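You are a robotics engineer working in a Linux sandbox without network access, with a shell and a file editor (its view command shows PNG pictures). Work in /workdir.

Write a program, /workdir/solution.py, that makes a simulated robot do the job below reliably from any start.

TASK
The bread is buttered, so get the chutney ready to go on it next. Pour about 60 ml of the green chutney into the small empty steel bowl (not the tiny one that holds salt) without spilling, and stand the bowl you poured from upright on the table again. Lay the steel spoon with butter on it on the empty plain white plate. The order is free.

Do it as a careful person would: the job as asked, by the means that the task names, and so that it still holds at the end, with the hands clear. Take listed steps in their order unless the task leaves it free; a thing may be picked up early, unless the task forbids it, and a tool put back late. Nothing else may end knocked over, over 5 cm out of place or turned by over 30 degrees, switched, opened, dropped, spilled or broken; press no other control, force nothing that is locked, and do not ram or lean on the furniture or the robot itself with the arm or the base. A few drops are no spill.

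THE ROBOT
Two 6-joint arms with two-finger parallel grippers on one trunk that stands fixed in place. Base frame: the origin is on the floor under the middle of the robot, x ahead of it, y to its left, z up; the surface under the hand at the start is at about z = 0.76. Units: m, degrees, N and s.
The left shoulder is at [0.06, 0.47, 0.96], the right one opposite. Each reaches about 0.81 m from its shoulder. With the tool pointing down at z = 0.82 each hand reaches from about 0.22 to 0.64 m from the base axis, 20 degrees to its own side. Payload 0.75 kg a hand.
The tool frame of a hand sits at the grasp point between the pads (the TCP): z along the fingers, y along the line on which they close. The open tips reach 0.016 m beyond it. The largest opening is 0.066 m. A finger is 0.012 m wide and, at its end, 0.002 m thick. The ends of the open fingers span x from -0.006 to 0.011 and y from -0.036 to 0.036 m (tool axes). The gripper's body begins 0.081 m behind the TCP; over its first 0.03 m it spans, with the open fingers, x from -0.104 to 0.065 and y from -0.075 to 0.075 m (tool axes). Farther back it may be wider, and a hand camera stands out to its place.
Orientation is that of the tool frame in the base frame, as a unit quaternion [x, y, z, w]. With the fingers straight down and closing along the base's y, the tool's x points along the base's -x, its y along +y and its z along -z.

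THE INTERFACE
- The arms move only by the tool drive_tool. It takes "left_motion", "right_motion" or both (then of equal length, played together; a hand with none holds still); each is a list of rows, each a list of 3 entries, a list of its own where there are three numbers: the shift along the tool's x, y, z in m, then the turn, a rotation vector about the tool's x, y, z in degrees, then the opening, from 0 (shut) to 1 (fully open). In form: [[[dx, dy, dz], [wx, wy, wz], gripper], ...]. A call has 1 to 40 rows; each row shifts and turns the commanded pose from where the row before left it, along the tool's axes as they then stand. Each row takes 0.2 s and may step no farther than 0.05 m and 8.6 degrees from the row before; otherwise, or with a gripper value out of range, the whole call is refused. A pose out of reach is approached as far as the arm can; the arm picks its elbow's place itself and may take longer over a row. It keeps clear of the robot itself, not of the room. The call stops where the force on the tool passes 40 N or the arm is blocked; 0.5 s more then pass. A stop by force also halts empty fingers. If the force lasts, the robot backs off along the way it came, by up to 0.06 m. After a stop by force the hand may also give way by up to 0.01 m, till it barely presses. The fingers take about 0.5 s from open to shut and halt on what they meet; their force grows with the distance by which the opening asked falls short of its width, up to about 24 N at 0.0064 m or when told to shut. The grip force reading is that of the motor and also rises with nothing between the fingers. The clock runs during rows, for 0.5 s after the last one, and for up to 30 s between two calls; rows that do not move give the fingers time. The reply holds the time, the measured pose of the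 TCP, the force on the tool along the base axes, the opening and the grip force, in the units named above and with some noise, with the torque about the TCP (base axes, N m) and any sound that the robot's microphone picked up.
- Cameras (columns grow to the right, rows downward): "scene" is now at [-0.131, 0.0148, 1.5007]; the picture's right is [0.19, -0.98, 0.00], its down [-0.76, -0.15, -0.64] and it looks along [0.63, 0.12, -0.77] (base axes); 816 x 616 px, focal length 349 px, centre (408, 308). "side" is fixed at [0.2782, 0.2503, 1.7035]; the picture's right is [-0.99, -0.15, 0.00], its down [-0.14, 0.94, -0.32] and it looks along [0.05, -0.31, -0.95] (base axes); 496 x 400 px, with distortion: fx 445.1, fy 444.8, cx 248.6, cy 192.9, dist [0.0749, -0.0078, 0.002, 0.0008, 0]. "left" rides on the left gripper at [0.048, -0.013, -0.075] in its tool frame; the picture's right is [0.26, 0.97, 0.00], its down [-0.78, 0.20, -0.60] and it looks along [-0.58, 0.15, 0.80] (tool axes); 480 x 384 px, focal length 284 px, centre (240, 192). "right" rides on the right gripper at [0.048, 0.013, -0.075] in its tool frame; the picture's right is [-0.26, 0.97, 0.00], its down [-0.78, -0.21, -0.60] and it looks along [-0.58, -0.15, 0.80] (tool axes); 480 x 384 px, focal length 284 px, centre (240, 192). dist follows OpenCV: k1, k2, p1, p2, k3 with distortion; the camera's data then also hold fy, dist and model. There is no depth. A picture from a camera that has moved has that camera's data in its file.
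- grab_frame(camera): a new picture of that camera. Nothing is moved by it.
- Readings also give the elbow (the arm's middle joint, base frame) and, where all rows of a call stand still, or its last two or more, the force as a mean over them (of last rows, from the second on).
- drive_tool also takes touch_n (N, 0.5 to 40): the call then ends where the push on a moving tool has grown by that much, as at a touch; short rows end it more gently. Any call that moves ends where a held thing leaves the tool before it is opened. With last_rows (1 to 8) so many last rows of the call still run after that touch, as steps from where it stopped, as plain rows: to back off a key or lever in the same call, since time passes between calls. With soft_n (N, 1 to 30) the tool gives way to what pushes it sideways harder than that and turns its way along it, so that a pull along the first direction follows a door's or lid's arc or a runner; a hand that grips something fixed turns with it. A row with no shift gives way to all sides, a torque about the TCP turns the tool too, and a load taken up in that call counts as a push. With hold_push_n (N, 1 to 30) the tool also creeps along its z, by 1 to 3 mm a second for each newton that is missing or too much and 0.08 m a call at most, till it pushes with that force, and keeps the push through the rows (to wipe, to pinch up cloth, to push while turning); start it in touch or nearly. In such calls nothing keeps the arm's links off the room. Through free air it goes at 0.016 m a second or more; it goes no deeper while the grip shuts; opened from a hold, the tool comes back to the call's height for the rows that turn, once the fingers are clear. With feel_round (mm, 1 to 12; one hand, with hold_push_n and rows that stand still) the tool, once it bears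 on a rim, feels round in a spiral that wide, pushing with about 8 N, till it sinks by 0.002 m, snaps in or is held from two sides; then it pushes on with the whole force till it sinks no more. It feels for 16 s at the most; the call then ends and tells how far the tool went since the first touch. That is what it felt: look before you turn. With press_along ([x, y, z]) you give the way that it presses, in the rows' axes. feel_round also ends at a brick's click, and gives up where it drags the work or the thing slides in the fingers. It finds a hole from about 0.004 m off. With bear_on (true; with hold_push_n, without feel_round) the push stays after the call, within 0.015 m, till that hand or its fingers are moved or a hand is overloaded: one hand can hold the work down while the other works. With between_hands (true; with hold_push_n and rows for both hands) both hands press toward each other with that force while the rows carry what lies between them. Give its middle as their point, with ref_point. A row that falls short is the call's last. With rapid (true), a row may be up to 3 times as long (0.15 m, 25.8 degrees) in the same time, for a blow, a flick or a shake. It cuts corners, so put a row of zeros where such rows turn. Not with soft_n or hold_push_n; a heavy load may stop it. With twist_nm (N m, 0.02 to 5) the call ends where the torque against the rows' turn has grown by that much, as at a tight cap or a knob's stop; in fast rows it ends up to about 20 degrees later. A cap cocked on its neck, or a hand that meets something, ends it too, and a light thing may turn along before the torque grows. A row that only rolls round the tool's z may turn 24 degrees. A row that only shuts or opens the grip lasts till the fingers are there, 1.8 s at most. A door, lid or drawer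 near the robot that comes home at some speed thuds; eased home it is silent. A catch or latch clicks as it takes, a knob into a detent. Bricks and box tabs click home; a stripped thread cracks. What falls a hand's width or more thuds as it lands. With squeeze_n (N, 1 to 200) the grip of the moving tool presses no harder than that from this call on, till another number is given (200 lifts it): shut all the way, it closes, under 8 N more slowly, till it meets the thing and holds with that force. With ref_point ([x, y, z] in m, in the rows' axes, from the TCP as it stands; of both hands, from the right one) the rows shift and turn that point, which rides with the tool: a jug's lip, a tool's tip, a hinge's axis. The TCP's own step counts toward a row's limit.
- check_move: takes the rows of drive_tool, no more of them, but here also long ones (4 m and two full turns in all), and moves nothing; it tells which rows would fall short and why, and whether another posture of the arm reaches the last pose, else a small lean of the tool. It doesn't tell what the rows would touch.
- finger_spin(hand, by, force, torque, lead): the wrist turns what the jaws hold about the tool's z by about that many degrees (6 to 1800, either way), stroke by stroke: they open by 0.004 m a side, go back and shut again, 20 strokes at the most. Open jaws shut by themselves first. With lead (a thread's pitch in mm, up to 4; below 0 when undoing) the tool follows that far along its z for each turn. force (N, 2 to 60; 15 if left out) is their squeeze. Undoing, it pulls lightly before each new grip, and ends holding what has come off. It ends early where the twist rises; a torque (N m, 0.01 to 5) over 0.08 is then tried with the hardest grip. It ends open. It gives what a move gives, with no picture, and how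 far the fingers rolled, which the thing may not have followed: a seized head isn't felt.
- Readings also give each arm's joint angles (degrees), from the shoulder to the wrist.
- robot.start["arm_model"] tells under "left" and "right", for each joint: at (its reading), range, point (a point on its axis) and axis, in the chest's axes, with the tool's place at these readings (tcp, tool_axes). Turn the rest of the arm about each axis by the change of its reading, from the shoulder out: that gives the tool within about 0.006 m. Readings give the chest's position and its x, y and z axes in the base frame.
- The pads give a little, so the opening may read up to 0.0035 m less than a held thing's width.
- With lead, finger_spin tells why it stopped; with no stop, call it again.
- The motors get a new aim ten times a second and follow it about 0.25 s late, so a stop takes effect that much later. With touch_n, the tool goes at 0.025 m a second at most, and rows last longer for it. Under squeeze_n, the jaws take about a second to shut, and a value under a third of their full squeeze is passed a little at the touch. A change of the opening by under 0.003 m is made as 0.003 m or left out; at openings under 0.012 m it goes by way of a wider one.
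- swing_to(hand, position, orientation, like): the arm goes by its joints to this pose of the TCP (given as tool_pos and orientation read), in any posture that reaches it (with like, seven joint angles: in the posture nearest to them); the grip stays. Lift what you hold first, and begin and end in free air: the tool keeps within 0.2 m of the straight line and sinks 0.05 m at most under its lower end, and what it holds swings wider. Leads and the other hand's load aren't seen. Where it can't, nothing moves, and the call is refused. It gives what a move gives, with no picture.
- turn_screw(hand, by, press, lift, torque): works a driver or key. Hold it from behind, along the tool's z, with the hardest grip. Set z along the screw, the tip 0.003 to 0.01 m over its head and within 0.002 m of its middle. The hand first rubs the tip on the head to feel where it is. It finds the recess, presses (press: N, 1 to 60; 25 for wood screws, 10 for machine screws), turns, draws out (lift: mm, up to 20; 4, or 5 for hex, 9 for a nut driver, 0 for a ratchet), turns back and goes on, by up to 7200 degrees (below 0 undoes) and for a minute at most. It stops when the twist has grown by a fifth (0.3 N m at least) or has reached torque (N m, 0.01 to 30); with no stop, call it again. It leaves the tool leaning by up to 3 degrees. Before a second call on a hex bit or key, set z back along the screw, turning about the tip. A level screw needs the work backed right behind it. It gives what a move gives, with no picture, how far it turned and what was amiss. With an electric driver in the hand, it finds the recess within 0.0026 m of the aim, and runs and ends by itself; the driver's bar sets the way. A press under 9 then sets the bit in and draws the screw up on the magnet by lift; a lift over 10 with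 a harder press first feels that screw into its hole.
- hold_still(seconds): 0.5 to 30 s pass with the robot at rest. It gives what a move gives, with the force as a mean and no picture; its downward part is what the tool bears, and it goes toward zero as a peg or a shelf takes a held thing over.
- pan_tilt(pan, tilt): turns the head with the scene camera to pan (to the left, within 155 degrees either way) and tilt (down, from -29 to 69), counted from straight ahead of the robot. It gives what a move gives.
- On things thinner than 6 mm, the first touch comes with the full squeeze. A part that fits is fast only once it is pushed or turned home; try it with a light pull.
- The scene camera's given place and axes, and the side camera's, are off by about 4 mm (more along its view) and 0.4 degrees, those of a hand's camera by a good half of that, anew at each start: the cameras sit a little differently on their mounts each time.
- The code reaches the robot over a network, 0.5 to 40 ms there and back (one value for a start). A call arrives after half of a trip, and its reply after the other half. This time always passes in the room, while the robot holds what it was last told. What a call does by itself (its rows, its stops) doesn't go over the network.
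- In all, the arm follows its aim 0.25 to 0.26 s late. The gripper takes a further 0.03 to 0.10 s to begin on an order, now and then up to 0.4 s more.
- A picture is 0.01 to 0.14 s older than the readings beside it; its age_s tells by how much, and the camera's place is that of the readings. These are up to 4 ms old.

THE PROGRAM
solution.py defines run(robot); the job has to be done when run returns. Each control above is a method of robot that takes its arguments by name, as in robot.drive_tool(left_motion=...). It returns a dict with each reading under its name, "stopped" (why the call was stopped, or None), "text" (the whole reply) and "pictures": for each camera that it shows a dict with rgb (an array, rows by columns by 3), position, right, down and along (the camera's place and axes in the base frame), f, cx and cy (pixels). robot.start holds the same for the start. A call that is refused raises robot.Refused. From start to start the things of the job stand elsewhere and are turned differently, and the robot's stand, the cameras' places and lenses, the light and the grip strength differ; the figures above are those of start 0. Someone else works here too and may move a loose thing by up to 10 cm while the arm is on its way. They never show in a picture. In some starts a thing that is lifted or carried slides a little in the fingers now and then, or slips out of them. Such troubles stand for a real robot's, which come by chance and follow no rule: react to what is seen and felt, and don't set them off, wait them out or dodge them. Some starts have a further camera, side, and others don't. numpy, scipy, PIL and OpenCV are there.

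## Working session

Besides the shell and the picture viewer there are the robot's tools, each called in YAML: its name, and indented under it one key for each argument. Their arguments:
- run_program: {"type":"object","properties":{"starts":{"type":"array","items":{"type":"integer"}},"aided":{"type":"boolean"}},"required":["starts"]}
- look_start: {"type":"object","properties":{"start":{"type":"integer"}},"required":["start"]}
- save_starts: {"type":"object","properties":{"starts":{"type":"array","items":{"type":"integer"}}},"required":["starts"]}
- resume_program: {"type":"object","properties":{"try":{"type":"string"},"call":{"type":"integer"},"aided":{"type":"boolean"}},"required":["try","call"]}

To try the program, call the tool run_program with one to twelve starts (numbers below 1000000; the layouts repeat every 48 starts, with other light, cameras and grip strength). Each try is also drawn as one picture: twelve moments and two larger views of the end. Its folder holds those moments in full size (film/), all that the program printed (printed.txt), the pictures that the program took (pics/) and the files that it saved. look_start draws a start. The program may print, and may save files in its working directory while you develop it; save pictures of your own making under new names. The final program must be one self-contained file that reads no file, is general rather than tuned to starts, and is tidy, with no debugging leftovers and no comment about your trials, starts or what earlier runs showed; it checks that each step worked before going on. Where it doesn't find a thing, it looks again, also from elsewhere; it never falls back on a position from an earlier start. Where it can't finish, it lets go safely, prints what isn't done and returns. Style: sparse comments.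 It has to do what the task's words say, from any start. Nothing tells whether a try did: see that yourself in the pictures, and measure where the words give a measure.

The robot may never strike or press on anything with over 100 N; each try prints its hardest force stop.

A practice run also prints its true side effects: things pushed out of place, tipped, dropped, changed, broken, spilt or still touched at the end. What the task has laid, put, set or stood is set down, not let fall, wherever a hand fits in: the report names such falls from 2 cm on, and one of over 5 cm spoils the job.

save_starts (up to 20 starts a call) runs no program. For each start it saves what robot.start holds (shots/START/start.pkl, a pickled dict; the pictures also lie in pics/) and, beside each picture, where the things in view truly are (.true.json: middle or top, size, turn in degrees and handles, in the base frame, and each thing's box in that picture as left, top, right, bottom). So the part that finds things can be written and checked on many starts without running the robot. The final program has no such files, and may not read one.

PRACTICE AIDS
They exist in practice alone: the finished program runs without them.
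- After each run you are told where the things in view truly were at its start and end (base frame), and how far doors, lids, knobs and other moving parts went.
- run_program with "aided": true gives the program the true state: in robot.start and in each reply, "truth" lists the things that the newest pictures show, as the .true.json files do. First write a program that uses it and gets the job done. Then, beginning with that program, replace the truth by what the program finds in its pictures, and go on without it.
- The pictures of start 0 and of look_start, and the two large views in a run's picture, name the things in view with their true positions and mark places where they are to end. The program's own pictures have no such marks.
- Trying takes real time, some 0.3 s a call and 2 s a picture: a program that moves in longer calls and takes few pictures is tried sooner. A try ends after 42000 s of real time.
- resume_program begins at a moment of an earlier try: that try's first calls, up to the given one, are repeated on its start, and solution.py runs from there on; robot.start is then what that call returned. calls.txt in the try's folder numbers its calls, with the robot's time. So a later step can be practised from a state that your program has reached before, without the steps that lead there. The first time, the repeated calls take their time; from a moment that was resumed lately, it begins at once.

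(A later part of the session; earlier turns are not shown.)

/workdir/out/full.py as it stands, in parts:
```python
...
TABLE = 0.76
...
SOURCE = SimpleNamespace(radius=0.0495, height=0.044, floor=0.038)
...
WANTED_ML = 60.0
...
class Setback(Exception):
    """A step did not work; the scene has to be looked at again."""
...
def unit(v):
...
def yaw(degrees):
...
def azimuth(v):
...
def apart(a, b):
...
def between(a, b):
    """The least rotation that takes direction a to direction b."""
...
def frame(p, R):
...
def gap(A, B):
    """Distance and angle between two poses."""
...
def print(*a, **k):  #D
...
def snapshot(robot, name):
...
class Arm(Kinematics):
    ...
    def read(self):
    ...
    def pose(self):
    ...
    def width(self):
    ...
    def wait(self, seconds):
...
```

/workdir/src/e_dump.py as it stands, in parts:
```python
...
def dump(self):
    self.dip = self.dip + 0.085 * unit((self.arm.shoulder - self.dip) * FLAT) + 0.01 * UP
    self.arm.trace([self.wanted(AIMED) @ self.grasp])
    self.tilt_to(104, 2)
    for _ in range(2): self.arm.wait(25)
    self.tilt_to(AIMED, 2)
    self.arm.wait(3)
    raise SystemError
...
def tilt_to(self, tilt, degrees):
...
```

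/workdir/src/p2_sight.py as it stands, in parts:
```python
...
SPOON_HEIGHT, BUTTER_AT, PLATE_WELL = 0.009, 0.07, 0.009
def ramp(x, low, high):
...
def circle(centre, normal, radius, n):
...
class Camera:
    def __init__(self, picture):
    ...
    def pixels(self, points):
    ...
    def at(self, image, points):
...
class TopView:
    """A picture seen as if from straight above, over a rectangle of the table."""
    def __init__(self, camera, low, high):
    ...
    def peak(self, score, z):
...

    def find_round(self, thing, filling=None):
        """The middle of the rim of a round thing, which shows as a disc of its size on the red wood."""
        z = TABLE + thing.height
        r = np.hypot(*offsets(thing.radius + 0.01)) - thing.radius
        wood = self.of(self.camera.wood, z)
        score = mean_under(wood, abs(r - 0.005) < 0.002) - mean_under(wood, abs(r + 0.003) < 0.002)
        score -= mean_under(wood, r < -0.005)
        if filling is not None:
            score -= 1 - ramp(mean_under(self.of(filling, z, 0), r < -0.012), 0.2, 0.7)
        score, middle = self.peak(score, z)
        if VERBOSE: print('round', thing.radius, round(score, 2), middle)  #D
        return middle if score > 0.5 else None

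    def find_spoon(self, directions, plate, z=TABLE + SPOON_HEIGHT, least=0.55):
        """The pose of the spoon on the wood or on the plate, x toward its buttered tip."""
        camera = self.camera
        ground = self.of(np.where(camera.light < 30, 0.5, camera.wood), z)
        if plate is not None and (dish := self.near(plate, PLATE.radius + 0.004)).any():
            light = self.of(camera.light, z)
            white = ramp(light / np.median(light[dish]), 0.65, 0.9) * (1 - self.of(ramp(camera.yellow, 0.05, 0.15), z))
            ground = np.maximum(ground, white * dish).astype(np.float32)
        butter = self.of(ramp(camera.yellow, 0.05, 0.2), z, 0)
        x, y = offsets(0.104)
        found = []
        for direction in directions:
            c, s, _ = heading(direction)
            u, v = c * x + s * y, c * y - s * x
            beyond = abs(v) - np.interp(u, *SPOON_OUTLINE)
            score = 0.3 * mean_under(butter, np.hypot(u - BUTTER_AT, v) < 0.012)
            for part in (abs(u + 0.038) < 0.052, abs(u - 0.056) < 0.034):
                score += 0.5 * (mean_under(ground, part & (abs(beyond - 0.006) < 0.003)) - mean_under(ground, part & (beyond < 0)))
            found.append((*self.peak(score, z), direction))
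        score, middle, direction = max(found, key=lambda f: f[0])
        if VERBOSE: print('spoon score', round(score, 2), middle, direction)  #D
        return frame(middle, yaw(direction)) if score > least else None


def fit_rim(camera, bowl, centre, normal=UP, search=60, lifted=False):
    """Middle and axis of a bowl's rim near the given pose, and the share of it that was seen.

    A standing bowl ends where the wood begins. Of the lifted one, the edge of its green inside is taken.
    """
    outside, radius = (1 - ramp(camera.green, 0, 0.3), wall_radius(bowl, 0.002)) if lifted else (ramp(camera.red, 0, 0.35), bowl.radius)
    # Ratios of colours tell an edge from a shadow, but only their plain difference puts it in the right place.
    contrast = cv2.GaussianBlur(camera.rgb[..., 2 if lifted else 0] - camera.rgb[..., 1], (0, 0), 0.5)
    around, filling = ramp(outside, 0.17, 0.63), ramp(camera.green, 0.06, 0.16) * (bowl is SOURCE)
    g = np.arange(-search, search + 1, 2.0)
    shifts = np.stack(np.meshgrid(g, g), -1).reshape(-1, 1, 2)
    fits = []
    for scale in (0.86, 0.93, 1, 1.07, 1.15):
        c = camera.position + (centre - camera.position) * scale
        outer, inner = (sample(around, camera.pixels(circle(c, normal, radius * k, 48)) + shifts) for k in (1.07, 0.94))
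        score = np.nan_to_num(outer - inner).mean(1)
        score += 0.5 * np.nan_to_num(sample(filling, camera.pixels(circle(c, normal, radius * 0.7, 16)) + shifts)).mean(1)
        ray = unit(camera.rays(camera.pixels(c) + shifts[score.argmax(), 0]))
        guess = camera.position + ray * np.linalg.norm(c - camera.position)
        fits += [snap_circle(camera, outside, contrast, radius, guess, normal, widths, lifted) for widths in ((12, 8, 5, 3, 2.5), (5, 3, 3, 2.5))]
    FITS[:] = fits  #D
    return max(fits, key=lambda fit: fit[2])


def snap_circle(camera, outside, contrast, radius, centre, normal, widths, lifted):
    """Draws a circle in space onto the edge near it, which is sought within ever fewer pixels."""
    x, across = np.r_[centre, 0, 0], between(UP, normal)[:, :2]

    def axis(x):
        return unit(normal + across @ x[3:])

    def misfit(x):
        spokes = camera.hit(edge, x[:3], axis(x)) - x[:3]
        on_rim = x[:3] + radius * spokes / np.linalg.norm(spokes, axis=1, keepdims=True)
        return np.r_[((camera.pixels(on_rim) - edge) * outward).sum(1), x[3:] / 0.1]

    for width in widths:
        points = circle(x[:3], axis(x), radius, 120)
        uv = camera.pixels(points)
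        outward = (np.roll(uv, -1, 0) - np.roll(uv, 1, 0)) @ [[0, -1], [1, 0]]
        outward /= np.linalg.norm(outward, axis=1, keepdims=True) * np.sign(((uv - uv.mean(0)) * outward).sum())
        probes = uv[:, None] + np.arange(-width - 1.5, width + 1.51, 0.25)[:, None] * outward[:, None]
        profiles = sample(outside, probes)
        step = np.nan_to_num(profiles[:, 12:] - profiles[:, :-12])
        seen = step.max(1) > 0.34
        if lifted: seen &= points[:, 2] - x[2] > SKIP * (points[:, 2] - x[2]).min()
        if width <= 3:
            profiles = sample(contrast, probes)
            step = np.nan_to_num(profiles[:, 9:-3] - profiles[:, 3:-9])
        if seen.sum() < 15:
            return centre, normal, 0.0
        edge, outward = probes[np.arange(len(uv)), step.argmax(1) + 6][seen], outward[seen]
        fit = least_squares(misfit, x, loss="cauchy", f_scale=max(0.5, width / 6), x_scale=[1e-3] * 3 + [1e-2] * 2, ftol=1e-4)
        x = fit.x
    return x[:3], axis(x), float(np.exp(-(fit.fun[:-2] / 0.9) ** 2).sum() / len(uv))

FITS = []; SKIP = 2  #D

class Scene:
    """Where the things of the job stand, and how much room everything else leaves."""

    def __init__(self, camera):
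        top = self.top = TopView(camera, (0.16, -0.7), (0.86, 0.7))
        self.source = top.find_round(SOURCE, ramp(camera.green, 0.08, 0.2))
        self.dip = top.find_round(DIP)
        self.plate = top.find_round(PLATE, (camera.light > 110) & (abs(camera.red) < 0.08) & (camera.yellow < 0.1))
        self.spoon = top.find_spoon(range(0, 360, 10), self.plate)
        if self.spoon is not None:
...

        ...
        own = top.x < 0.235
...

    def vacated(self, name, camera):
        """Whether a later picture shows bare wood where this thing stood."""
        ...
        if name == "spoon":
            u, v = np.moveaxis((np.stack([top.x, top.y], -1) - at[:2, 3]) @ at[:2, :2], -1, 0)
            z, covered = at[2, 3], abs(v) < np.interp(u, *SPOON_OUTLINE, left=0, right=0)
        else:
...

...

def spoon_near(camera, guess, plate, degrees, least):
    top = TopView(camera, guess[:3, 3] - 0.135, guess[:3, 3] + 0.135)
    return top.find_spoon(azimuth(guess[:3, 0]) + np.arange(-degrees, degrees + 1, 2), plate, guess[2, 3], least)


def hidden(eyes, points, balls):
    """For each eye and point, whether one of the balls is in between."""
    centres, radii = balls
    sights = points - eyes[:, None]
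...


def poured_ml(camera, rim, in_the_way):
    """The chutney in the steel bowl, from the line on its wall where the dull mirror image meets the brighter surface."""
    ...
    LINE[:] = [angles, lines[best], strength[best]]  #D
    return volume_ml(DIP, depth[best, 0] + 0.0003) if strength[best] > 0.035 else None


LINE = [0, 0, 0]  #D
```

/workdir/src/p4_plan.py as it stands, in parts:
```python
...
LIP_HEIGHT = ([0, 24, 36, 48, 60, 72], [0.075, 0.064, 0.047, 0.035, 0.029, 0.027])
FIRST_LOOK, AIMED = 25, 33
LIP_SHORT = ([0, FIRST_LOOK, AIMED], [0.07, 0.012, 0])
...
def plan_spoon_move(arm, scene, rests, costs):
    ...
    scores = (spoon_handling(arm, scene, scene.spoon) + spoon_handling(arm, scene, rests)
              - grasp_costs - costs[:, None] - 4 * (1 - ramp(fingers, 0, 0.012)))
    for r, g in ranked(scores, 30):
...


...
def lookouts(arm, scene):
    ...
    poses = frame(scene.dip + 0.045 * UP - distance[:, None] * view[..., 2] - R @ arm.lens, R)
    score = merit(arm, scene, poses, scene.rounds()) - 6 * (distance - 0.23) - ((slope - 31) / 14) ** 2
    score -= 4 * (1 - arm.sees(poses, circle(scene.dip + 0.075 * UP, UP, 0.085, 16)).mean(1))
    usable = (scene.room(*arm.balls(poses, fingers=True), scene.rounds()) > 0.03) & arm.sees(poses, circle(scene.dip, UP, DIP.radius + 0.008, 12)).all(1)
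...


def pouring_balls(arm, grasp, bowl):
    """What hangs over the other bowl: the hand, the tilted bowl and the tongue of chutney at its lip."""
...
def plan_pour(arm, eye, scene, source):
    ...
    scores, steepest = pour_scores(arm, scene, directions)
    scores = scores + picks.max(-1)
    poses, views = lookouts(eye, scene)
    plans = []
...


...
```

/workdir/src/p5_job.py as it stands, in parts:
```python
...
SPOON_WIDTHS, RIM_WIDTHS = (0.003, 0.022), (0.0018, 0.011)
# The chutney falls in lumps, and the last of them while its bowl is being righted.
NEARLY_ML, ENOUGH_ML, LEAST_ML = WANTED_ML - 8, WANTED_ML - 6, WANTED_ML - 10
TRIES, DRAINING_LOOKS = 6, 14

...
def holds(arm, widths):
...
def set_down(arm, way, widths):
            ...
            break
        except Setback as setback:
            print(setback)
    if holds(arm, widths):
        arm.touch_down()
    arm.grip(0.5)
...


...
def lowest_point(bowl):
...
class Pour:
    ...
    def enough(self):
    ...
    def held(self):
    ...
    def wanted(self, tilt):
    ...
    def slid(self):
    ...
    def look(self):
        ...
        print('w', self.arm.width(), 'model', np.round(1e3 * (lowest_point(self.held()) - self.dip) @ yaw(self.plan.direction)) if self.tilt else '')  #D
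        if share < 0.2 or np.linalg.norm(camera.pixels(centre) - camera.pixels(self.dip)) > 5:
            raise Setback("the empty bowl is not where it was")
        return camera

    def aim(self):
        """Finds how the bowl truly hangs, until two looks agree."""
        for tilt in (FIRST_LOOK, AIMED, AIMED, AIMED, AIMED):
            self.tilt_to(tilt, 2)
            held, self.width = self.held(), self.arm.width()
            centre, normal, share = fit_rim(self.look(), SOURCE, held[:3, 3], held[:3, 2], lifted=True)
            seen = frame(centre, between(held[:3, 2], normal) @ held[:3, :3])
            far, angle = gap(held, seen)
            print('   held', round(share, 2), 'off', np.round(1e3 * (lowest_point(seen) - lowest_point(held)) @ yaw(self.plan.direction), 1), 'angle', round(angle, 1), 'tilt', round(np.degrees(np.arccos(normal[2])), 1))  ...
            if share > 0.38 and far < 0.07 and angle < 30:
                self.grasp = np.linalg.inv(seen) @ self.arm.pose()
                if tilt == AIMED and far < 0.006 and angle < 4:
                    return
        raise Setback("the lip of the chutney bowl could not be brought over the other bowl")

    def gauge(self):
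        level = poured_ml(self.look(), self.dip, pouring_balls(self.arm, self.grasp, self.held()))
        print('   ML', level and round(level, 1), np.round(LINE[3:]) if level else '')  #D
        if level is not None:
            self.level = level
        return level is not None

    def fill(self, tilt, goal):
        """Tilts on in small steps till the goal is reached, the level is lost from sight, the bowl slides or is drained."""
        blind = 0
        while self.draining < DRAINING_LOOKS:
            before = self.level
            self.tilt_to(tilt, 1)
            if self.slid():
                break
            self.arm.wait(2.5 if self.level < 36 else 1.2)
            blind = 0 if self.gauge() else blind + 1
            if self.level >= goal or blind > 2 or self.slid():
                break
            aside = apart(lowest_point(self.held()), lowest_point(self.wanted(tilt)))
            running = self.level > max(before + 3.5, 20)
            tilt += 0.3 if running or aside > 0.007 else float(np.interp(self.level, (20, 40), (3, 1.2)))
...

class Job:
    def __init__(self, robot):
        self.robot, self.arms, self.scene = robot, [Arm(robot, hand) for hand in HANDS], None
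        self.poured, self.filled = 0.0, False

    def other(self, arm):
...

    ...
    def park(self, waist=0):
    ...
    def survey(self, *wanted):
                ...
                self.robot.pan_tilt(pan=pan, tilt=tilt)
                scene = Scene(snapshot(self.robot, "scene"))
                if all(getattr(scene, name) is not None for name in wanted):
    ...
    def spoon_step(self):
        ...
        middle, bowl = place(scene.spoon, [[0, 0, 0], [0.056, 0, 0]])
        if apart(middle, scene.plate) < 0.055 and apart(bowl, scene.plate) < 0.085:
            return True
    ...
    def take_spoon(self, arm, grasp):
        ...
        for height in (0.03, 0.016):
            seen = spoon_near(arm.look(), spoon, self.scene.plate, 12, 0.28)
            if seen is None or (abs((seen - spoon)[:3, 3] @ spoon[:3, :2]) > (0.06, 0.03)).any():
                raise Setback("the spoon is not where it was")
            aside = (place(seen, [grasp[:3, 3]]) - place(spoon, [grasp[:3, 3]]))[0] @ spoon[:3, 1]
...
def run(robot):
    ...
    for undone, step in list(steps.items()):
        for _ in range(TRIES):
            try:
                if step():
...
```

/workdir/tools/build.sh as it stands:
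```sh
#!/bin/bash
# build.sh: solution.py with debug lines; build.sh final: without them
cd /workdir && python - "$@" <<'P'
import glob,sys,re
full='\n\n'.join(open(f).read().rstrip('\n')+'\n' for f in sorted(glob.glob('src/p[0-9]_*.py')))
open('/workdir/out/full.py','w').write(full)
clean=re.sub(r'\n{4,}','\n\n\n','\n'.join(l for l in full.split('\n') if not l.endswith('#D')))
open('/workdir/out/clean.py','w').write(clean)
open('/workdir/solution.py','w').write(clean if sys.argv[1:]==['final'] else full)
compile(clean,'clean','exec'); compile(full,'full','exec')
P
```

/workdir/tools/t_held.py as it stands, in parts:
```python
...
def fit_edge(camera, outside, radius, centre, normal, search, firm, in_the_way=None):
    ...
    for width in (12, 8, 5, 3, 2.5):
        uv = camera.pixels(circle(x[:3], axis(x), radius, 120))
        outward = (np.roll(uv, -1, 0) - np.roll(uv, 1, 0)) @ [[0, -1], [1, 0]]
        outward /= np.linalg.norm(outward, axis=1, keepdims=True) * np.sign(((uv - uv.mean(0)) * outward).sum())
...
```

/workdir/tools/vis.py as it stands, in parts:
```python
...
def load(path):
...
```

```bash
cd /workdir && python - <<'E'
p='/workdir/src/p2_sight.py'; s=open(p).read()
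s=s.replace("guess, normal, widths, lifted) for","guess, normal, widths) for").replace("centre, normal, widths, lifted):","centre, normal, widths):")
s=s.replace('''        points = circle(x[:3], axis(x), radius, 120)
        uv = camera.pixels(points)
''','''        uv = camera.pixels(circle(x[:3], axis(x), radius, 120))
''').replace('''        if lifted: seen &= points[:, 2] - x[2] > SKIP * (points[:, 2] - x[2]).min()
''','').replace("FITS = []; SKIP = 2  #D","FITS = []  #D").replace("depth[best, 0] + 0.0003)","depth[best, 0])")
s=s.replace("def find_spoon(self, directions, plate, z=TABLE + SPOON_HEIGHT, least=0.55):","def find_spoon(self, directions, plate, z=TABLE + SPOON_HEIGHT, least=0.55, within=True):")
s=s.replace("found.append((*self.peak(score, z), direction))","found.append((*self.peak(score * within, z), direction))")
s=s.replace('''    def find_round(self''','''    def relative_to(self, T):
        return np.moveaxis((np.stack([self.x, self.y], -1) - T[:2, 3]) @ T[:2, :2], -1, 0)

    def find_round(self''')
s=s.replace("            u, v = np.moveaxis((np.stack([top.x, top.y], -1) - at[:2, 3]) @ at[:2, :2], -1, 0)\n","            u, v = top.relative_to(at)\n")
old=s[s.index('def spoon_near('):s.index('def hidden(')]
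new='''def spoon_near(camera, guess, plate, degrees, least):
    top = TopView(camera, guess[:3, 3] - 0.16, guess[:3, 3] + 0.16)
    along, aside = abs(top.relative_to(guess))
    directions = azimuth(guess[:3, 0]) + np.arange(-degrees, degrees + 1, 2)
    return top.find_spoon(directions, plate, guess[2, 3], least, (along < 0.05) & (aside < 0.03))


'''
s=s.replace(old,new)
s=s.replace('''    def __init__(self, camera):
        top = self.top =''','''    def __init__(self, camera, setbacks=0):
        self.setbacks = setbacks
        top = self.top =''')
s=s.replace('''    def vacated(self''','''    def whim(self, count):
        """Chance additions to so many scores, so that a way that has failed is not planned again and again."""
        return min(self.setbacks, 4) * np.random.default_rng(self.setbacks).uniform(-0.5, 0.5, count)

    def vacated(self''')
open(p,'w').write(s)

p='/workdir/src/p4_plan.py'; s=open(p).read()
s=s.replace("- grasp_costs - costs[:, None] - 4 * (1 - ramp(fingers, 0, 0.012)))","- grasp_costs - costs[:, None] - 4 * (1 - ramp(fingers, 0, 0.012)) + scene.whim(len(grasps)))")
s=s.replace("- ((slope - 31) / 14) ** 2\n","- ((slope - 31) / 14) ** 2 + scene.whim(len(poses))\n")
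s=s.replace("    scores = scores + picks.max(-1)\n","    scores = scores + picks.max(-1) + scene.whim(len(scores))[:, None]\n")
s=s.replace("FIRST_LOOK, AIMED = 25, 33","FIRST_LOOK, AIMED, LAST_LOOK = 25, 33, 45")
open(p,'w').write(s)

p='/workdir/src/p5_job.py'; s=open(p).read()
s=s.replace('''            seen = spoon_near(arm.look(), spoon, self.scene.plate, 12, 0.28)
            if seen is None or (abs((seen - spoon)[:3, 3] @ spoon[:3, :2]) > (0.06, 0.03)).any():
''','''            seen = spoon_near(arm.look(), spoon, self.scene.plate, 10, 0.14)
            if seen is None:
''')
s=s.replace("if apart(middle, scene.plate) < 0.055 and apart(bowl, scene.plate) < 0.085:","if apart(middle, scene.plate) < 0.068 and apart(bowl, scene.plate) < 0.08:")
old=s[s.index('        if share < 0.2 or np.linalg'):s.index('class Job:')]
new='''        if share < 0.2 or np.linalg.norm(camera.pixels(centre) - camera.pixels(self.dip)) > 5:
            raise Setback("the empty bowl is not where it was")
        # The watching arm creeps a little.
        camera.position = self.dip - unit(centre - camera.position) * np.linalg.norm(self.dip - camera.position)
        return camera

    def sight(self, tilt, farthest):
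        """Finds how the bowl truly hangs at this tilt. True if that is as it was thought."""
        self.tilt_to(tilt, 2)
        held, self.width = self.held(), self.arm.width()
        centre, normal, share = fit_rim(self.look(), SOURCE, held[:3, 3], held[:3, 2], lifted=True)
        seen = frame(centre, between(held[:3, 2], normal) @ held[:3, :3])
        far, angle = gap(held, seen)
        print('   held', round(share, 2), 'off', np.round(1e3 * (lowest_point(seen) - lowest_point(held)) @ yaw(self.plan.direction), 1), 'angle', round(angle, 1), 'tilt', round(np.degrees(np.arccos(normal[2])), 1))  #D
        if share < 0.38 or far > farthest or angle > 30:
            return False
        self.grasp = np.linalg.inv(seen) @ self.arm.pose()
        return far < 0.006 and angle < 4

    def aim(self):
        self.sight(FIRST_LOOK, 0.07)
        if not any(self.sight(AIMED, 0.07) for _ in range(4)):
            raise Setback("the lip of the chutney bowl could not be brought over the other bowl")
        if not self.level:
            self.sight(LAST_LOOK, 0.012)

    def gauge(self):
        level = poured_ml(self.look(), self.dip, pouring_balls(self.arm, self.grasp, self.held()))
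        print('   ML', level and round(level, 1), round(LINE[2], 2))  #D
        if level is not None:
            self.level = level
        return level is not None

    def fill(self, tilt, goal):
        """Tilts on in small steps till the goal is reached, the level is lost from sight, the bowl slides or is drained."""
        blind = 0
        while self.draining < DRAINING_LOOKS:
            before = self.level
            if tilt > self.plan.steepest:
                self.draining += 1
                self.tilt_to(self.plan.steepest - 8, 4)
            self.tilt_to(min(tilt, self.plan.steepest), 4 if self.draining else 1)
            if self.slid():
                break
            self.arm.wait(2.5 if self.level < 36 or self.draining else 1.2)
            blind = 0 if self.gauge() else blind + 1
            if self.level >= goal or blind > 2 or self.slid():
                break
            aside = apart(lowest_point(self.held()), lowest_point(self.wanted(self.tilt)))
            running = self.level > max(before + 3.5, 20)
            tilt += 0.3 if running or aside > 0.007 else float(np.interp(self.level, (20, 40), (3, 1.2)))
        return self.tilt

    def run(self):
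        try:
            self.aim()
            tilt = LAST_LOOK + 3
            for _ in range(5):
                tilt = self.fill(tilt, max(NEARLY_ML, self.level + 3))
                self.tilt_to(AIMED, 2)
                self.arm.wait(8)
                self.gauge()
                if self.enough() or self.draining >= DRAINING_LOOKS:
                    return
                if self.slid():
                    self.aim()
                    tilt -= 10
                tilt = max(tilt - 6, LAST_LOOK + 3)
        finally:
            if holds(self.arm, RIM_WIDTHS):
                self.tilt_to(0, 2)


'''
s=s.replace(old,new)
s=s.replace("NEARLY_ML, ENOUGH_ML, LEAST_ML = WANTED_ML - 8, WANTED_ML - 6, WANTED_ML - 10\nTRIES, DRAINING_LOOKS = 6, 14","NEARLY_ML, ENOUGH_ML, LEAST_ML = WANTED_ML - 8, WANTED_ML - 6, WANTED_ML - 12\nTRIES, DRAINING_LOOKS = 6, 10")
s=s.replace("        self.poured, self.filled = 0.0, False\n","        self.poured, self.filled, self.setbacks = 0.0, False, 0\n")
s=s.replace('scene = Scene(snapshot(self.robot, "scene"))','scene = Scene(snapshot(self.robot, "scene"), self.setbacks)')
s=s.replace('''        for _ in range(TRIES):
            try:''','''        job.setbacks = 0
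        for _ in range(TRIES):
            try:''').replace('''            except Setback as setback:
                print(setback)
    job.park()''','''            except Setback as setback:
                print(setback)
                job.setbacks += 1
    job.park()''')
open(p,'w').write(s)
E
bash tools/build.sh; sed -i 's/self.tilt_to(104, 2)/self.tilt_to(min(104, self.plan.steepest), 2)/' src/e_dump.py; cd tools; cat > t_hs.py <<'E'
from logs import *
import json,re
from PIL import Image
full.VERBOSE=True
for run,hand,g in (('024_start4','left',(.303,-.133,76)),('024_start29','left',(.351,-.133,76)),('024_start14','right',(.345,-.189,76)),('024_start12','right',(.351,-.175,76))):
  for f in sorted(glob.glob(f'/workdir/runs/{run}/pics/*_{hand}.png'))[1:3]:
    j=json.load(open(f[:-3]+'json')); j['rgb']=np.array(Image.open(f).convert('RGB'))
    print(run,end=' '); spoon_near(Camera(j),frame([g[0],g[1],.769],yaw(g[2])),None,10,.14)
E
python t_hs.py; grep -h "aside\|spoon score 0.[0-6]" ../runs/024_start29/log.txt
```

```text
024_start4 spoon score 0.33 [ 0.307 -0.131  0.769] 72.0
024_start4 spoon score 0.33 [ 0.307 -0.129  0.769] 72.0
024_start29 spoon score 0.39 [ 0.351 -0.133  0.769] 80.0
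024_start29 spoon score 0.38 [ 0.353 -0.133  0.769] 80.0
024_start14 spoon score 0.61 [ 0.345 -0.211  0.769] 80.0
024_start14 spoon score 0.6 [ 0.339 -0.223  0.769] 80.0
024_start12 spoon score 0.69 [ 0.341 -0.193  0.769] 82.0
024_start12 spoon score 0.64 [ 0.335 -0.211  0.769] 86.0
spoon score 0.38 [ 0.35  -0.138  0.769] 80.0
aside -0.0006 along -0.0051
spoon score 0.38 [ 0.3526 -0.1341  0.769 ] 80.0
aside -0.0016 along -0.0007
```

run_program:
  starts: [4,2,3,5,8,9,10,11]
  aided: true

```text
start 4: the program ran to its end; ended at 194 s after 115 calls; force stops 0; side effects: none; picture: runs/026_start4/film.png
truly, at the start (base frame, m): steel bowl of green chutney middle [0.42, -0.144, 0.782], turned -98.0 degrees; small steel dip bowl middle [0.543, 0.013, 0.778], turned -104.0 degrees; plank table top [0.47, 0.0, 0.76], turned -90.0 degrees; steel butter spoon middle [0.303, -0.131, 0.766], turned 77.0 degrees; side plate middle [0.36, 0.265, 0.77], turned -90.0 degrees; butter-smeared bread slice middle [0.312, 0.067, 0.786]; bread slice middle [0.298, 0.062, 0.773]; speckled side plate middle [0.297, 0.059, 0.769], turned -90.0 degrees; tomato slice middle [0.358, 0.443, 0.774], turned -15.0 degrees; tomato slice middle [0.364, 0.452, 0.767], turned -7.0 degrees; tomato ketchup bottle flip lid middle [0.675, -0.25, 0.96], turned to -0.0 degrees (shut 0.0, open 150.0)
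truly, at the end (base frame, m): steel bowl of green chutney middle [0.42, -0.14, 0.782], turned -105.0 degrees; small steel dip bowl middle [0.543, 0.013, 0.778], turned -104.0 degrees; plank table top [0.47, 0.0, 0.76], turned -90.0 degrees; steel butter spoon middle [0.363, 0.265, 0.779], turned -107.0 degrees; side plate middle [0.36, 0.265, 0.77], turned -90.0 degrees; tomato slice middle [0.295, 0.46, 0.767], turned 33.0 degrees; tomato slice middle [0.358, 0.443, 0.774], turned -15.0 degrees; tomato slice middle [0.325, 0.513, 0.768], turned 171.0 degrees; tomato slice middle [0.364, 0.452, 0.767], turned -7.0 degrees; steel plate of salad slices middle [0.34, 0.505, 0.769], turned -90.0 degrees; cucumber slice middle [0.358, 0.554, 0.771], turned 170.0 degrees; cucumber slice middle [0.317, 0.566, 0.767], turned 151.0 degrees; sandwich press lid middle [0.407, -0.695, 0.853], turned to -0.0 degrees (shut 0.0, open 100.0); cucumber slice middle [0.364, 0.563, 0.766], turned -95.0 degrees; cucumber slice middle [0.399, 0.528, 0.766], turned 156.0 degrees; lunch box lid middle [0.53, -0.423, 0.827], turned to -0.0 degrees (shut 0.0, open 105.0)
truly, parts that move: tomato ketchup bottle flip lid turns from 0 (shut) to 150 (open) degrees: -0 at the start, -0 to -0 on the way, -0 at the end; sandwich press lid turns from 0 (shut) to 100 (open) degrees: -0 at the start, -0 to -0 on the way, -0 at the end; lunch box lid turns from 0 (shut) to 105 (open) degrees: -0 at the start, -0 to -0 on the way, -0 at the end; dial turns from 0 (shut) to 355 (open) degrees: 0 at the start, 0 to 0 on the way, 0 at the end

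start 2: the program ran to its end; ended at 216 s after 120 calls; force stops 0; side effects: none; picture: runs/026_start2/film.png
truly, at the start (base frame, m): steel bowl of green chutney middle [0.451, -0.166, 0.782], turned -60.0 degrees; small steel dip bowl middle [0.593, -0.001, 0.778], turned 11.0 degrees; plank table top [0.47, -0.05, 0.76], turned -90.0 degrees; steel butter spoon middle [0.303, -0.181, 0.766], turned 77.0 degrees; side plate middle [0.36, 0.215, 0.77], turned -90.0 degrees; butter-smeared bread slice middle [0.312, 0.017, 0.786]; bread slice middle [0.298, 0.012, 0.773]; speckled side plate middle [0.296, 0.009, 0.769], turned -90.0 degrees; tomato ketchup bottle flip lid middle [0.675, -0.3, 0.96], turned to -0.0 degrees (shut 0.0, open 150.0); tomato ketchup bottle middle [0.675, -0.3, 0.858], turned -98.0 degrees; tiny steel salt bowl middle [0.652, -0.205, 0.774], turned -90.0 degrees; lunch box lid middle [0.53, -0.473, 0.827], turned to -0.0 degrees (shut 0.0, open 105.0); lunch box middle [0.53, -0.47, 0.782], turned -2.0 degrees; tomato slice middle [0.358, 0.393, 0.774], turned -15.0 degrees; tomato slice middle [0.295, 0.41, 0.767], turned 33.0 degrees; tomato slice middle [0.364, 0.402, 0.767], turned -7.0 degrees
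truly, at the end (base frame, m): steel bowl of green chutney middle [0.453, -0.162, 0.782], turned -62.0 degrees; small steel dip bowl middle [0.593, -0.001, 0.778], turned 11.0 degrees; plank table top [0.47, -0.05, 0.76], turned -90.0 degrees; steel butter spoon middle [0.361, 0.204, 0.778], turned 68.0 degrees; side plate middle [0.36, 0.215, 0.77], turned -90.0 degrees; tomato slice middle [0.325, 0.463, 0.768], turned 171.0 degrees; cucumber slice middle [0.358, 0.504, 0.771], turned 170.0 degrees; cucumber slice middle [0.316, 0.516, 0.767], turned 151.0 degrees; tomato slice middle [0.295, 0.41, 0.767], turned 33.0 degrees; steel plate of salad slices middle [0.34, 0.455, 0.769], turned -90.0 degrees; tomato slice middle [0.358, 0.393, 0.774], turned -15.0 degrees; cucumber slice middle [0.364, 0.513, 0.766], turned -95.0 degrees; tomato slice middle [0.364, 0.402, 0.767], turned -7.0 degrees; cucumber slice middle [0.399, 0.478, 0.766], turned 156.0 degrees; lunch box lid middle [0.53, -0.473, 0.827], turned to -0.0 degrees (shut 0.0, open 105.0); boiled potato slice middle [0.366, 0.648, 0.768], turned 171.0 degrees
truly, parts that move: tomato ketchup bottle flip lid turns from 0 (shut) to 150 (open) degrees: -0 at the start, -0 to -0 on the way, -0 at the end; lunch box lid turns from 0 (shut) to 105 (open) degrees: -0 at the start, -0 to -0 on the way, -0 at the end; sandwich press lid turns from 0 (shut) to 100 (open) degrees: -0 at the start, -0 to -0 on the way, -0 at the end; dial turns from 0 (shut) to 355 (open) degrees: 0 at the start, 0 to 0 on the way, 0 at the end

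start 3: the program ran to its end; ended at 197 s after 111 calls; force stops 0; side effects: none; picture: runs/026_start3/film.png
truly, at the start (base frame, m): steel bowl of green chutney middle [0.494, -0.26, 0.782], turned -176.0 degrees; small steel dip bowl middle [0.489, -0.023, 0.778], turned 98.0 degrees; plank table top [0.47, -0.05, 0.76], turned -90.0 degrees; steel butter spoon middle [0.303, -0.181, 0.766], turned 77.0 degrees; side plate middle [0.36, 0.215, 0.77], turned -90.0 degrees; butter-smeared bread slice middle [0.312, 0.017, 0.786]; bread slice middle [0.298, 0.012, 0.773]; speckled side plate middle [0.296, 0.009, 0.769], turned -90.0 degrees; tomato ketchup bottle flip lid middle [0.675, -0.3, 0.96], turned to -0.0 degrees (shut 0.0, open 150.0); lunch box lid middle [0.53, -0.473, 0.827], turned to -0.0 degrees (shut 0.0, open 105.0); tomato ketchup bottle middle [0.675, -0.3, 0.858], turned -98.0 degrees; lunch box middle [0.53, -0.47, 0.782], turned -2.0 degrees; tiny steel salt bowl middle [0.652, -0.205, 0.774], turned -90.0 degrees; tomato slice middle [0.358, 0.393, 0.774], turned -15.0 degrees; dial middle [0.69, -0.43, 0.808], turned to 0.0 degrees (shut 0.0, open 355.0); tomato slice middle [0.364, 0.402, 0.767], turned -7.0 degrees
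truly, at the end (base frame, m): steel bowl of green chutney middle [0.495, -0.262, 0.782], turned -175.0 degrees; small steel dip bowl middle [0.489, -0.023, 0.778], turned 98.0 degrees; plank table top [0.47, -0.05, 0.76], turned -90.0 degrees; steel butter spoon middle [0.347, 0.173, 0.777], turned 69.0 degrees; side plate middle [0.36, 0.214, 0.77], turned -90.0 degrees; tomato slice middle [0.325, 0.463, 0.768], turned 171.0 degrees; cucumber slice middle [0.358, 0.504, 0.771], turned 170.0 degrees; cucumber slice middle [0.316, 0.516, 0.767], turned 151.0 degrees; tomato slice middle [0.295, 0.41, 0.767], turned 33.0 degrees; steel plate of salad slices middle [0.34, 0.455, 0.769], turned -90.0 degrees; tomato slice middle [0.358, 0.393, 0.774], turned -15.0 degrees; cucumber slice middle [0.364, 0.513, 0.766], turned -95.0 degrees; tomato slice middle [0.364, 0.402, 0.767], turned -7.0 degrees; cucumber slice middle [0.399, 0.478, 0.766], turned 156.0 degrees; lunch box lid middle [0.53, -0.473, 0.827], turned to -0.0 degrees (shut 0.0, open 105.0); boiled potato slice middle [0.366, 0.648, 0.768], turned 171.0 degrees
truly, parts that move: tomato ketchup bottle flip lid turns from 0 (shut) to 150 (open) degrees: -0 at the start, -0 to -0 on the way, -0 at the end; lunch box lid turns from 0 (shut) to 105 (open) degrees: -0 at the start, -0 to -0 on the way, -0 at the end; dial turns from 0 (shut) to 355 (open) degrees: 0 at the start, 0 to 0 on the way, 0 at the end; sandwich press lid turns from 0 (shut) to 100 (open) degrees: -0 at the start, -0 to -0 on the way, -0 at the end

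start 5: the program ran to its end; ended at 201 s after 112 calls; force stops 0; side effects: none; picture: runs/026_start5/film.png
truly, at the start (base frame, m): steel bowl of green chutney middle [0.518, -0.265, 0.782], turned 177.0 degrees; small steel dip bowl middle [0.591, -0.002, 0.778], turned 111.0 degrees; plank table top [0.47, -0.05, 0.76], turned -90.0 degrees; steel butter spoon middle [0.303, -0.181, 0.766], turned 77.0 degrees; side plate middle [0.36, 0.215, 0.77], turned -90.0 degrees; butter-smeared bread slice middle [0.312, 0.017, 0.786]; bread slice middle [0.298, 0.012, 0.773]; speckled side plate middle [0.296, 0.009, 0.769], turned -90.0 degrees; tomato slice middle [0.358, 0.393, 0.774], turned -15.0 degrees; tomato slice middle [0.364, 0.402, 0.767], turned -7.0 degrees; tomato slice middle [0.295, 0.41, 0.767], turned 33.0 degrees; steel plate of salad slices middle [0.34, 0.455, 0.769], turned -90.0 degrees; tomato slice middle [0.325, 0.463, 0.768], turned 171.0 degrees; block of soft butter middle [0.635, 0.311, 0.777]; tomato ketchup bottle flip lid middle [0.675, -0.3, 0.96], turned to -0.0 degrees (shut 0.0, open 150.0); steel butter dish middle [0.635, 0.31, 0.767], turned -90.0 degrees
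truly, at the end (base frame, m): steel bowl of green chutney middle [0.519, -0.269, 0.782], turned 176.0 degrees; small steel dip bowl middle [0.591, -0.002, 0.778], turned 111.0 degrees; plank table top [0.47, -0.05, 0.76], turned -90.0 degrees; steel butter spoon middle [0.362, 0.177, 0.776], turned 71.0 degrees; side plate middle [0.36, 0.215, 0.77], turned -90.0 degrees; tomato slice middle [0.325, 0.463, 0.768], turned 171.0 degrees; cucumber slice middle [0.316, 0.516, 0.767], turned 151.0 degrees; cucumber slice middle [0.358, 0.504, 0.771], turned 170.0 degrees; steel plate of salad slices middle [0.34, 0.455, 0.769], turned -90.0 degrees; tomato slice middle [0.295, 0.41, 0.767], turned 33.0 degrees; cucumber slice middle [0.364, 0.513, 0.766], turned -95.0 degrees; tomato slice middle [0.358, 0.393, 0.774], turned -15.0 degrees; tomato slice middle [0.364, 0.402, 0.767], turned -7.0 degrees; cucumber slice middle [0.399, 0.478, 0.766], turned 156.0 degrees; lunch box lid middle [0.53, -0.473, 0.827], turned to -0.0 degrees (shut 0.0, open 105.0); boiled potato slice middle [0.366, 0.648, 0.768], turned 171.0 degrees
truly, parts that move: tomato ketchup bottle flip lid turns from 0 (shut) to 150 (open) degrees: -0 at the start, -0 to -0 on the way, -0 at the end; lunch box lid turns from 0 (shut) to 105 (open) degrees: -0 at the start, -0 to -0 on the way, -0 at the end; sandwich press lid turns from 0 (shut) to 100 (open) degrees: -0 at the start, -0 to -0 on the way, -0 at the end; dial turns from 0 (shut) to 355 (open) degrees: 0 at the start, 0 to 0 on the way, 0 at the end

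start 8: the program ran to its end; ended at 220 s after 129 calls; force stops 0; side effects: none; picture: runs/026_start8/film.png
truly, at the start (base frame, m): steel bowl of green chutney middle [0.502, -0.261, 0.782], turned 179.0 degrees; small steel dip bowl middle [0.503, 0.011, 0.778], turned -145.0 degrees; plank table top [0.47, -0.05, 0.76], turned -90.0 degrees; steel butter spoon middle [0.303, -0.181, 0.766], turned 77.0 degrees; side plate middle [0.346, 0.214, 0.77], turned -1.0 degrees; butter-smeared bread slice middle [0.312, 0.017, 0.786]; bread slice middle [0.298, 0.012, 0.773]; speckled side plate middle [0.296, 0.009, 0.769], turned -90.0 degrees; tomato ketchup bottle flip lid middle [0.675, -0.3, 0.96], turned to -0.0 degrees (shut 0.0, open 150.0); tomato ketchup bottle middle [0.675, -0.3, 0.858], turned -98.0 degrees; lunch box lid middle [0.53, -0.473, 0.827], turned to -0.0 degrees (shut 0.0, open 105.0); tiny steel salt bowl middle [0.652, -0.205, 0.774], turned -90.0 degrees; lunch box middle [0.53, -0.47, 0.782], turned -2.0 degrees; tomato slice middle [0.358, 0.393, 0.774], turned -15.0 degrees; tomato slice middle [0.364, 0.402, 0.767], turned -7.0 degrees; tomato slice middle [0.295, 0.41, 0.767], turned 33.0 degrees
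truly, at the end (base frame, m): steel bowl of green chutney middle [0.505, -0.265, 0.782], turned 175.0 degrees; small steel dip bowl middle [0.503, 0.011, 0.778], turned -145.0 degrees; plank table top [0.47, -0.05, 0.76], turned -90.0 degrees; steel butter spoon middle [0.336, 0.208, 0.778], turned 74.0 degrees; side plate middle [0.346, 0.214, 0.77], turned -1.0 degrees; tomato slice middle [0.325, 0.463, 0.768], turned 171.0 degrees; cucumber slice middle [0.358, 0.504, 0.771], turned 170.0 degrees; cucumber slice middle [0.316, 0.516, 0.767], turned 151.0 degrees; tomato slice middle [0.295, 0.41, 0.767], turned 33.0 degrees; steel plate of salad slices middle [0.34, 0.455, 0.769], turned -90.0 degrees; tomato slice middle [0.358, 0.393, 0.774], turned -15.0 degrees; cucumber slice middle [0.364, 0.513, 0.766], turned -95.0 degrees; tomato slice middle [0.364, 0.402, 0.767], turned -7.0 degrees; cucumber slice middle [0.399, 0.478, 0.766], turned 156.0 degrees; lunch box lid middle [0.53, -0.473, 0.827], turned to -0.0 degrees (shut 0.0, open 105.0); boiled potato slice middle [0.366, 0.648, 0.768], turned 171.0 degrees
truly, parts that move: tomato ketchup bottle flip lid turns from 0 (shut) to 150 (open) degrees: -0 at the start, -0 to -0 on the way, -0 at the end; lunch box lid turns from 0 (shut) to 105 (open) degrees: -0 at the start, -0 to -0 on the way, -0 at the end; sandwich press lid turns from 0 (shut) to 100 (open) degrees: -0 at the start, -0 to -0 on the way, -0 at the end; dial turns from 0 (shut) to 355 (open) degrees: 0 at the start, 0 to 0 on the way, 0 at the end

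start 9: the program ran to its end; ended at 184 s after 111 calls; force stops 0; side effects: none; picture: runs/026_start9/film.png
truly, at the start (base frame, m): steel bowl of green chutney middle [0.492, -0.27, 0.782], turned -50.0 degrees; small steel dip bowl middle [0.496, -0.039, 0.778], turned 169.0 degrees; plank table top [0.47, -0.1, 0.76], turned -90.0 degrees; steel butter spoon middle [0.303, -0.231, 0.766], turned 77.0 degrees; side plate middle [0.37, 0.161, 0.77], turned 0.0 degrees; butter-smeared bread slice middle [0.312, -0.033, 0.786]; bread slice middle [0.298, -0.038, 0.773]; speckled side plate middle [0.296, -0.041, 0.769], turned -90.0 degrees; tomato ketchup bottle flip lid middle [0.675, -0.35, 0.96], turned to -0.0 degrees (shut 0.0, open 150.0); lunch box lid middle [0.53, -0.523, 0.827], turned to -0.0 degrees (shut 0.0, open 105.0); tomato ketchup bottle middle [0.675, -0.35, 0.858], turned -98.0 degrees; tomato slice middle [0.358, 0.343, 0.774], turned -15.0 degrees; tiny steel salt bowl middle [0.652, -0.255, 0.774], turned -90.0 degrees; tomato slice middle [0.295, 0.36, 0.767], turned 33.0 degrees; tomato slice middle [0.364, 0.352, 0.767], turned -7.0 degrees
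truly, at the end (base frame, m): steel bowl of green chutney middle [0.494, -0.272, 0.782], turned -55.0 degrees; small steel dip bowl middle [0.496, -0.039, 0.778], turned 169.0 degrees; plank table top [0.47, -0.1, 0.76], turned -90.0 degrees; steel butter spoon middle [0.351, 0.14, 0.777], turned 59.0 degrees; side plate middle [0.37, 0.161, 0.77], turned 0.0 degrees; cucumber slice middle [0.316, 0.466, 0.767], turned 151.0 degrees; cucumber slice middle [0.358, 0.454, 0.771], turned 170.0 degrees; tomato slice middle [0.325, 0.413, 0.768], turned 171.0 degrees; cucumber slice middle [0.364, 0.463, 0.766], turned -95.0 degrees; steel plate of salad slices middle [0.34, 0.405, 0.769], turned -90.0 degrees; tomato slice middle [0.295, 0.36, 0.767], turned 33.0 degrees; cucumber slice middle [0.399, 0.428, 0.766], turned 156.0 degrees; tomato slice middle [0.358, 0.343, 0.774], turned -15.0 degrees; tomato slice middle [0.364, 0.352, 0.767], turned -7.0 degrees; boiled potato slice middle [0.366, 0.598, 0.768], turned 171.0 degrees; lunch box lid middle [0.53, -0.523, 0.827], turned to -0.0 degrees (shut 0.0, open 105.0)
truly, parts that move: tomato ketchup bottle flip lid turns from 0 (shut) to 150 (open) degrees: -0 at the start, -0 to -0 on the way, -0 at the end; lunch box lid turns from 0 (shut) to 105 (open) degrees: -0 at the start, -0 to -0 on the way, -0 at the end; dial turns from 0 (shut) to 355 (open) degrees: 0 at the start, 0 to 0 on the way, 0 at the end

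start 10: the program ran to its end; ended at 194 s after 112 calls; force stops 0; side effects: none; picture: runs/026_start10/film.png
truly, at the start (base frame, m): steel bowl of green chutney middle [0.494, -0.314, 0.782], turned 72.0 degrees; small steel dip bowl middle [0.536, -0.058, 0.778], turned -33.0 degrees; plank table top [0.47, -0.1, 0.76], turned -90.0 degrees; steel butter spoon middle [0.303, -0.231, 0.766], turned 77.0 degrees; side plate middle [0.36, 0.165, 0.77], turned -90.0 degrees; butter-smeared bread slice middle [0.312, -0.033, 0.786]; bread slice middle [0.298, -0.038, 0.773]; speckled side plate middle [0.296, -0.041, 0.769], turned -90.0 degrees; tomato ketchup bottle flip lid middle [0.675, -0.35, 0.96], turned to -0.0 degrees (shut 0.0, open 150.0); tomato slice middle [0.358, 0.343, 0.774], turned -15.0 degrees; tomato slice middle [0.364, 0.352, 0.767], turned -7.0 degrees; tomato slice middle [0.295, 0.36, 0.767], turned 33.0 degrees; lunch box lid middle [0.53, -0.523, 0.827], turned to -0.0 degrees (shut 0.0, open 105.0); tomato ketchup bottle middle [0.675, -0.35, 0.858], turned -98.0 degrees; tiny steel salt bowl middle [0.652, -0.255, 0.774], turned -90.0 degrees; block of soft butter middle [0.635, 0.261, 0.777]
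truly, at the end (base frame, m): steel bowl of green chutney middle [0.498, -0.314, 0.782], turned 72.0 degrees; small steel dip bowl middle [0.536, -0.058, 0.778], turned -33.0 degrees; plank table top [0.47, -0.1, 0.76], turned -90.0 degrees; steel butter spoon middle [0.358, 0.137, 0.777], turned 60.0 degrees; side plate middle [0.36, 0.165, 0.77], turned -90.0 degrees; cucumber slice middle [0.316, 0.466, 0.767], turned 151.0 degrees; cucumber slice middle [0.358, 0.454, 0.771], turned 170.0 degrees; tomato slice middle [0.325, 0.413, 0.768], turned 171.0 degrees; cucumber slice middle [0.364, 0.463, 0.766], turned -95.0 degrees; steel plate of salad slices middle [0.34, 0.405, 0.769], turned -90.0 degrees; cucumber slice middle [0.399, 0.428, 0.766], turned 156.0 degrees; tomato slice middle [0.295, 0.36, 0.767], turned 33.0 degrees; tomato slice middle [0.358, 0.343, 0.774], turned -15.0 degrees; boiled potato slice middle [0.366, 0.598, 0.768], turned 171.0 degrees; tomato slice middle [0.364, 0.352, 0.767], turned -7.0 degrees; lunch box lid middle [0.53, -0.523, 0.827], turned to -0.0 degrees (shut 0.0, open 105.0)
truly, parts that move: tomato ketchup bottle flip lid turns from 0 (shut) to 150 (open) degrees: -0 at the start, -0 to -0 on the way, -0 at the end; lunch box lid turns from 0 (shut) to 105 (open) degrees: -0 at the start, -0 to -0 on the way, -0 at the end; sandwich press lid turns from 0 (shut) to 100 (open) degrees: -0 at the start, -0 to -0 on the way, -0 at the end; dial turns from 0 (shut) to 355 (open) degrees: 0 at the start, 0 to 0 on the way, 0 at the end

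start 11: the program ran to its end; ended at 253 s after 143 calls; force stops 0; side effects: none; picture: runs/026_start11/film.png
truly, at the start (base frame, m): steel bowl of green chutney middle [0.46, -0.278, 0.782], turned 144.0 degrees; small steel dip bowl middle [0.555, 0.035, 0.778], turned 1.0 degrees; plank table top [0.47, -0.05, 0.76], turned -90.0 degrees; steel butter spoon middle [0.303, -0.181, 0.766], turned 77.0 degrees; side plate middle [0.299, 0.218, 0.77], turned 177.0 degrees; butter-smeared bread slice middle [0.312, 0.017, 0.786]; bread slice middle [0.298, 0.012, 0.773]; speckled side plate middle [0.296, 0.009, 0.769], turned -90.0 degrees; tomato ketchup bottle flip lid middle [0.675, -0.3, 0.96], turned to -0.0 degrees (shut 0.0, open 150.0); tomato slice middle [0.358, 0.393, 0.774], turned -15.0 degrees; lunch box lid middle [0.53, -0.473, 0.827], turned to -0.0 degrees (shut 0.0, open 105.0); tomato slice middle [0.364, 0.402, 0.767], turned -7.0 degrees; tomato ketchup bottle middle [0.675, -0.3, 0.858], turned -98.0 degrees; tomato slice middle [0.295, 0.41, 0.767], turned 33.0 degrees; lunch box middle [0.53, -0.47, 0.782], turned -2.0 degrees; tiny steel salt bowl middle [0.652, -0.205, 0.774], turned -90.0 degrees
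truly, at the end (base frame, m): steel bowl of green chutney middle [0.48, -0.027, 0.782], turned 150.0 degrees; small steel dip bowl middle [0.555, 0.035, 0.778], turned 1.0 degrees; plank table top [0.47, -0.05, 0.76], turned -90.0 degrees; steel butter spoon middle [0.295, 0.207, 0.778], turned 70.0 degrees; side plate middle [0.299, 0.218, 0.77], turned 177.0 degrees; tomato slice middle [0.325, 0.463, 0.768], turned 171.0 degrees; cucumber slice middle [0.316, 0.516, 0.767], turned 151.0 degrees; cucumber slice middle [0.358, 0.504, 0.771], turned 170.0 degrees; tomato slice middle [0.295, 0.41, 0.767], turned 33.0 degrees; steel plate of salad slices middle [0.34, 0.455, 0.769], turned -90.0 degrees; tomato slice middle [0.358, 0.393, 0.774], turned -15.0 degrees; cucumber slice middle [0.364, 0.513, 0.766], turned -95.0 degrees; tomato slice middle [0.364, 0.402, 0.767], turned -7.0 degrees; cucumber slice middle [0.399, 0.478, 0.766], turned 156.0 degrees; lunch box lid middle [0.53, -0.473, 0.827], turned to -0.0 degrees (shut 0.0, open 105.0); boiled potato slice middle [0.366, 0.648, 0.768], turned 171.0 degrees
truly, parts that move: tomato ketchup bottle flip lid turns from 0 (shut) to 150 (open) degrees: -0 at the start, -0 to -0 on the way, -0 at the end; lunch box lid turns from 0 (shut) to 105 (open) degrees: -0 at the start, -0 to -0 on the way, -0 at the end; sandwich press lid turns from 0 (shut) to 100 (open) degrees: -0 at the start, -0 to -0 on the way, -0 at the end; dial turns from 0 (shut) to 355 (open) degrees: 0 at the start, 0 to 0 on the way, 0 at the end
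```

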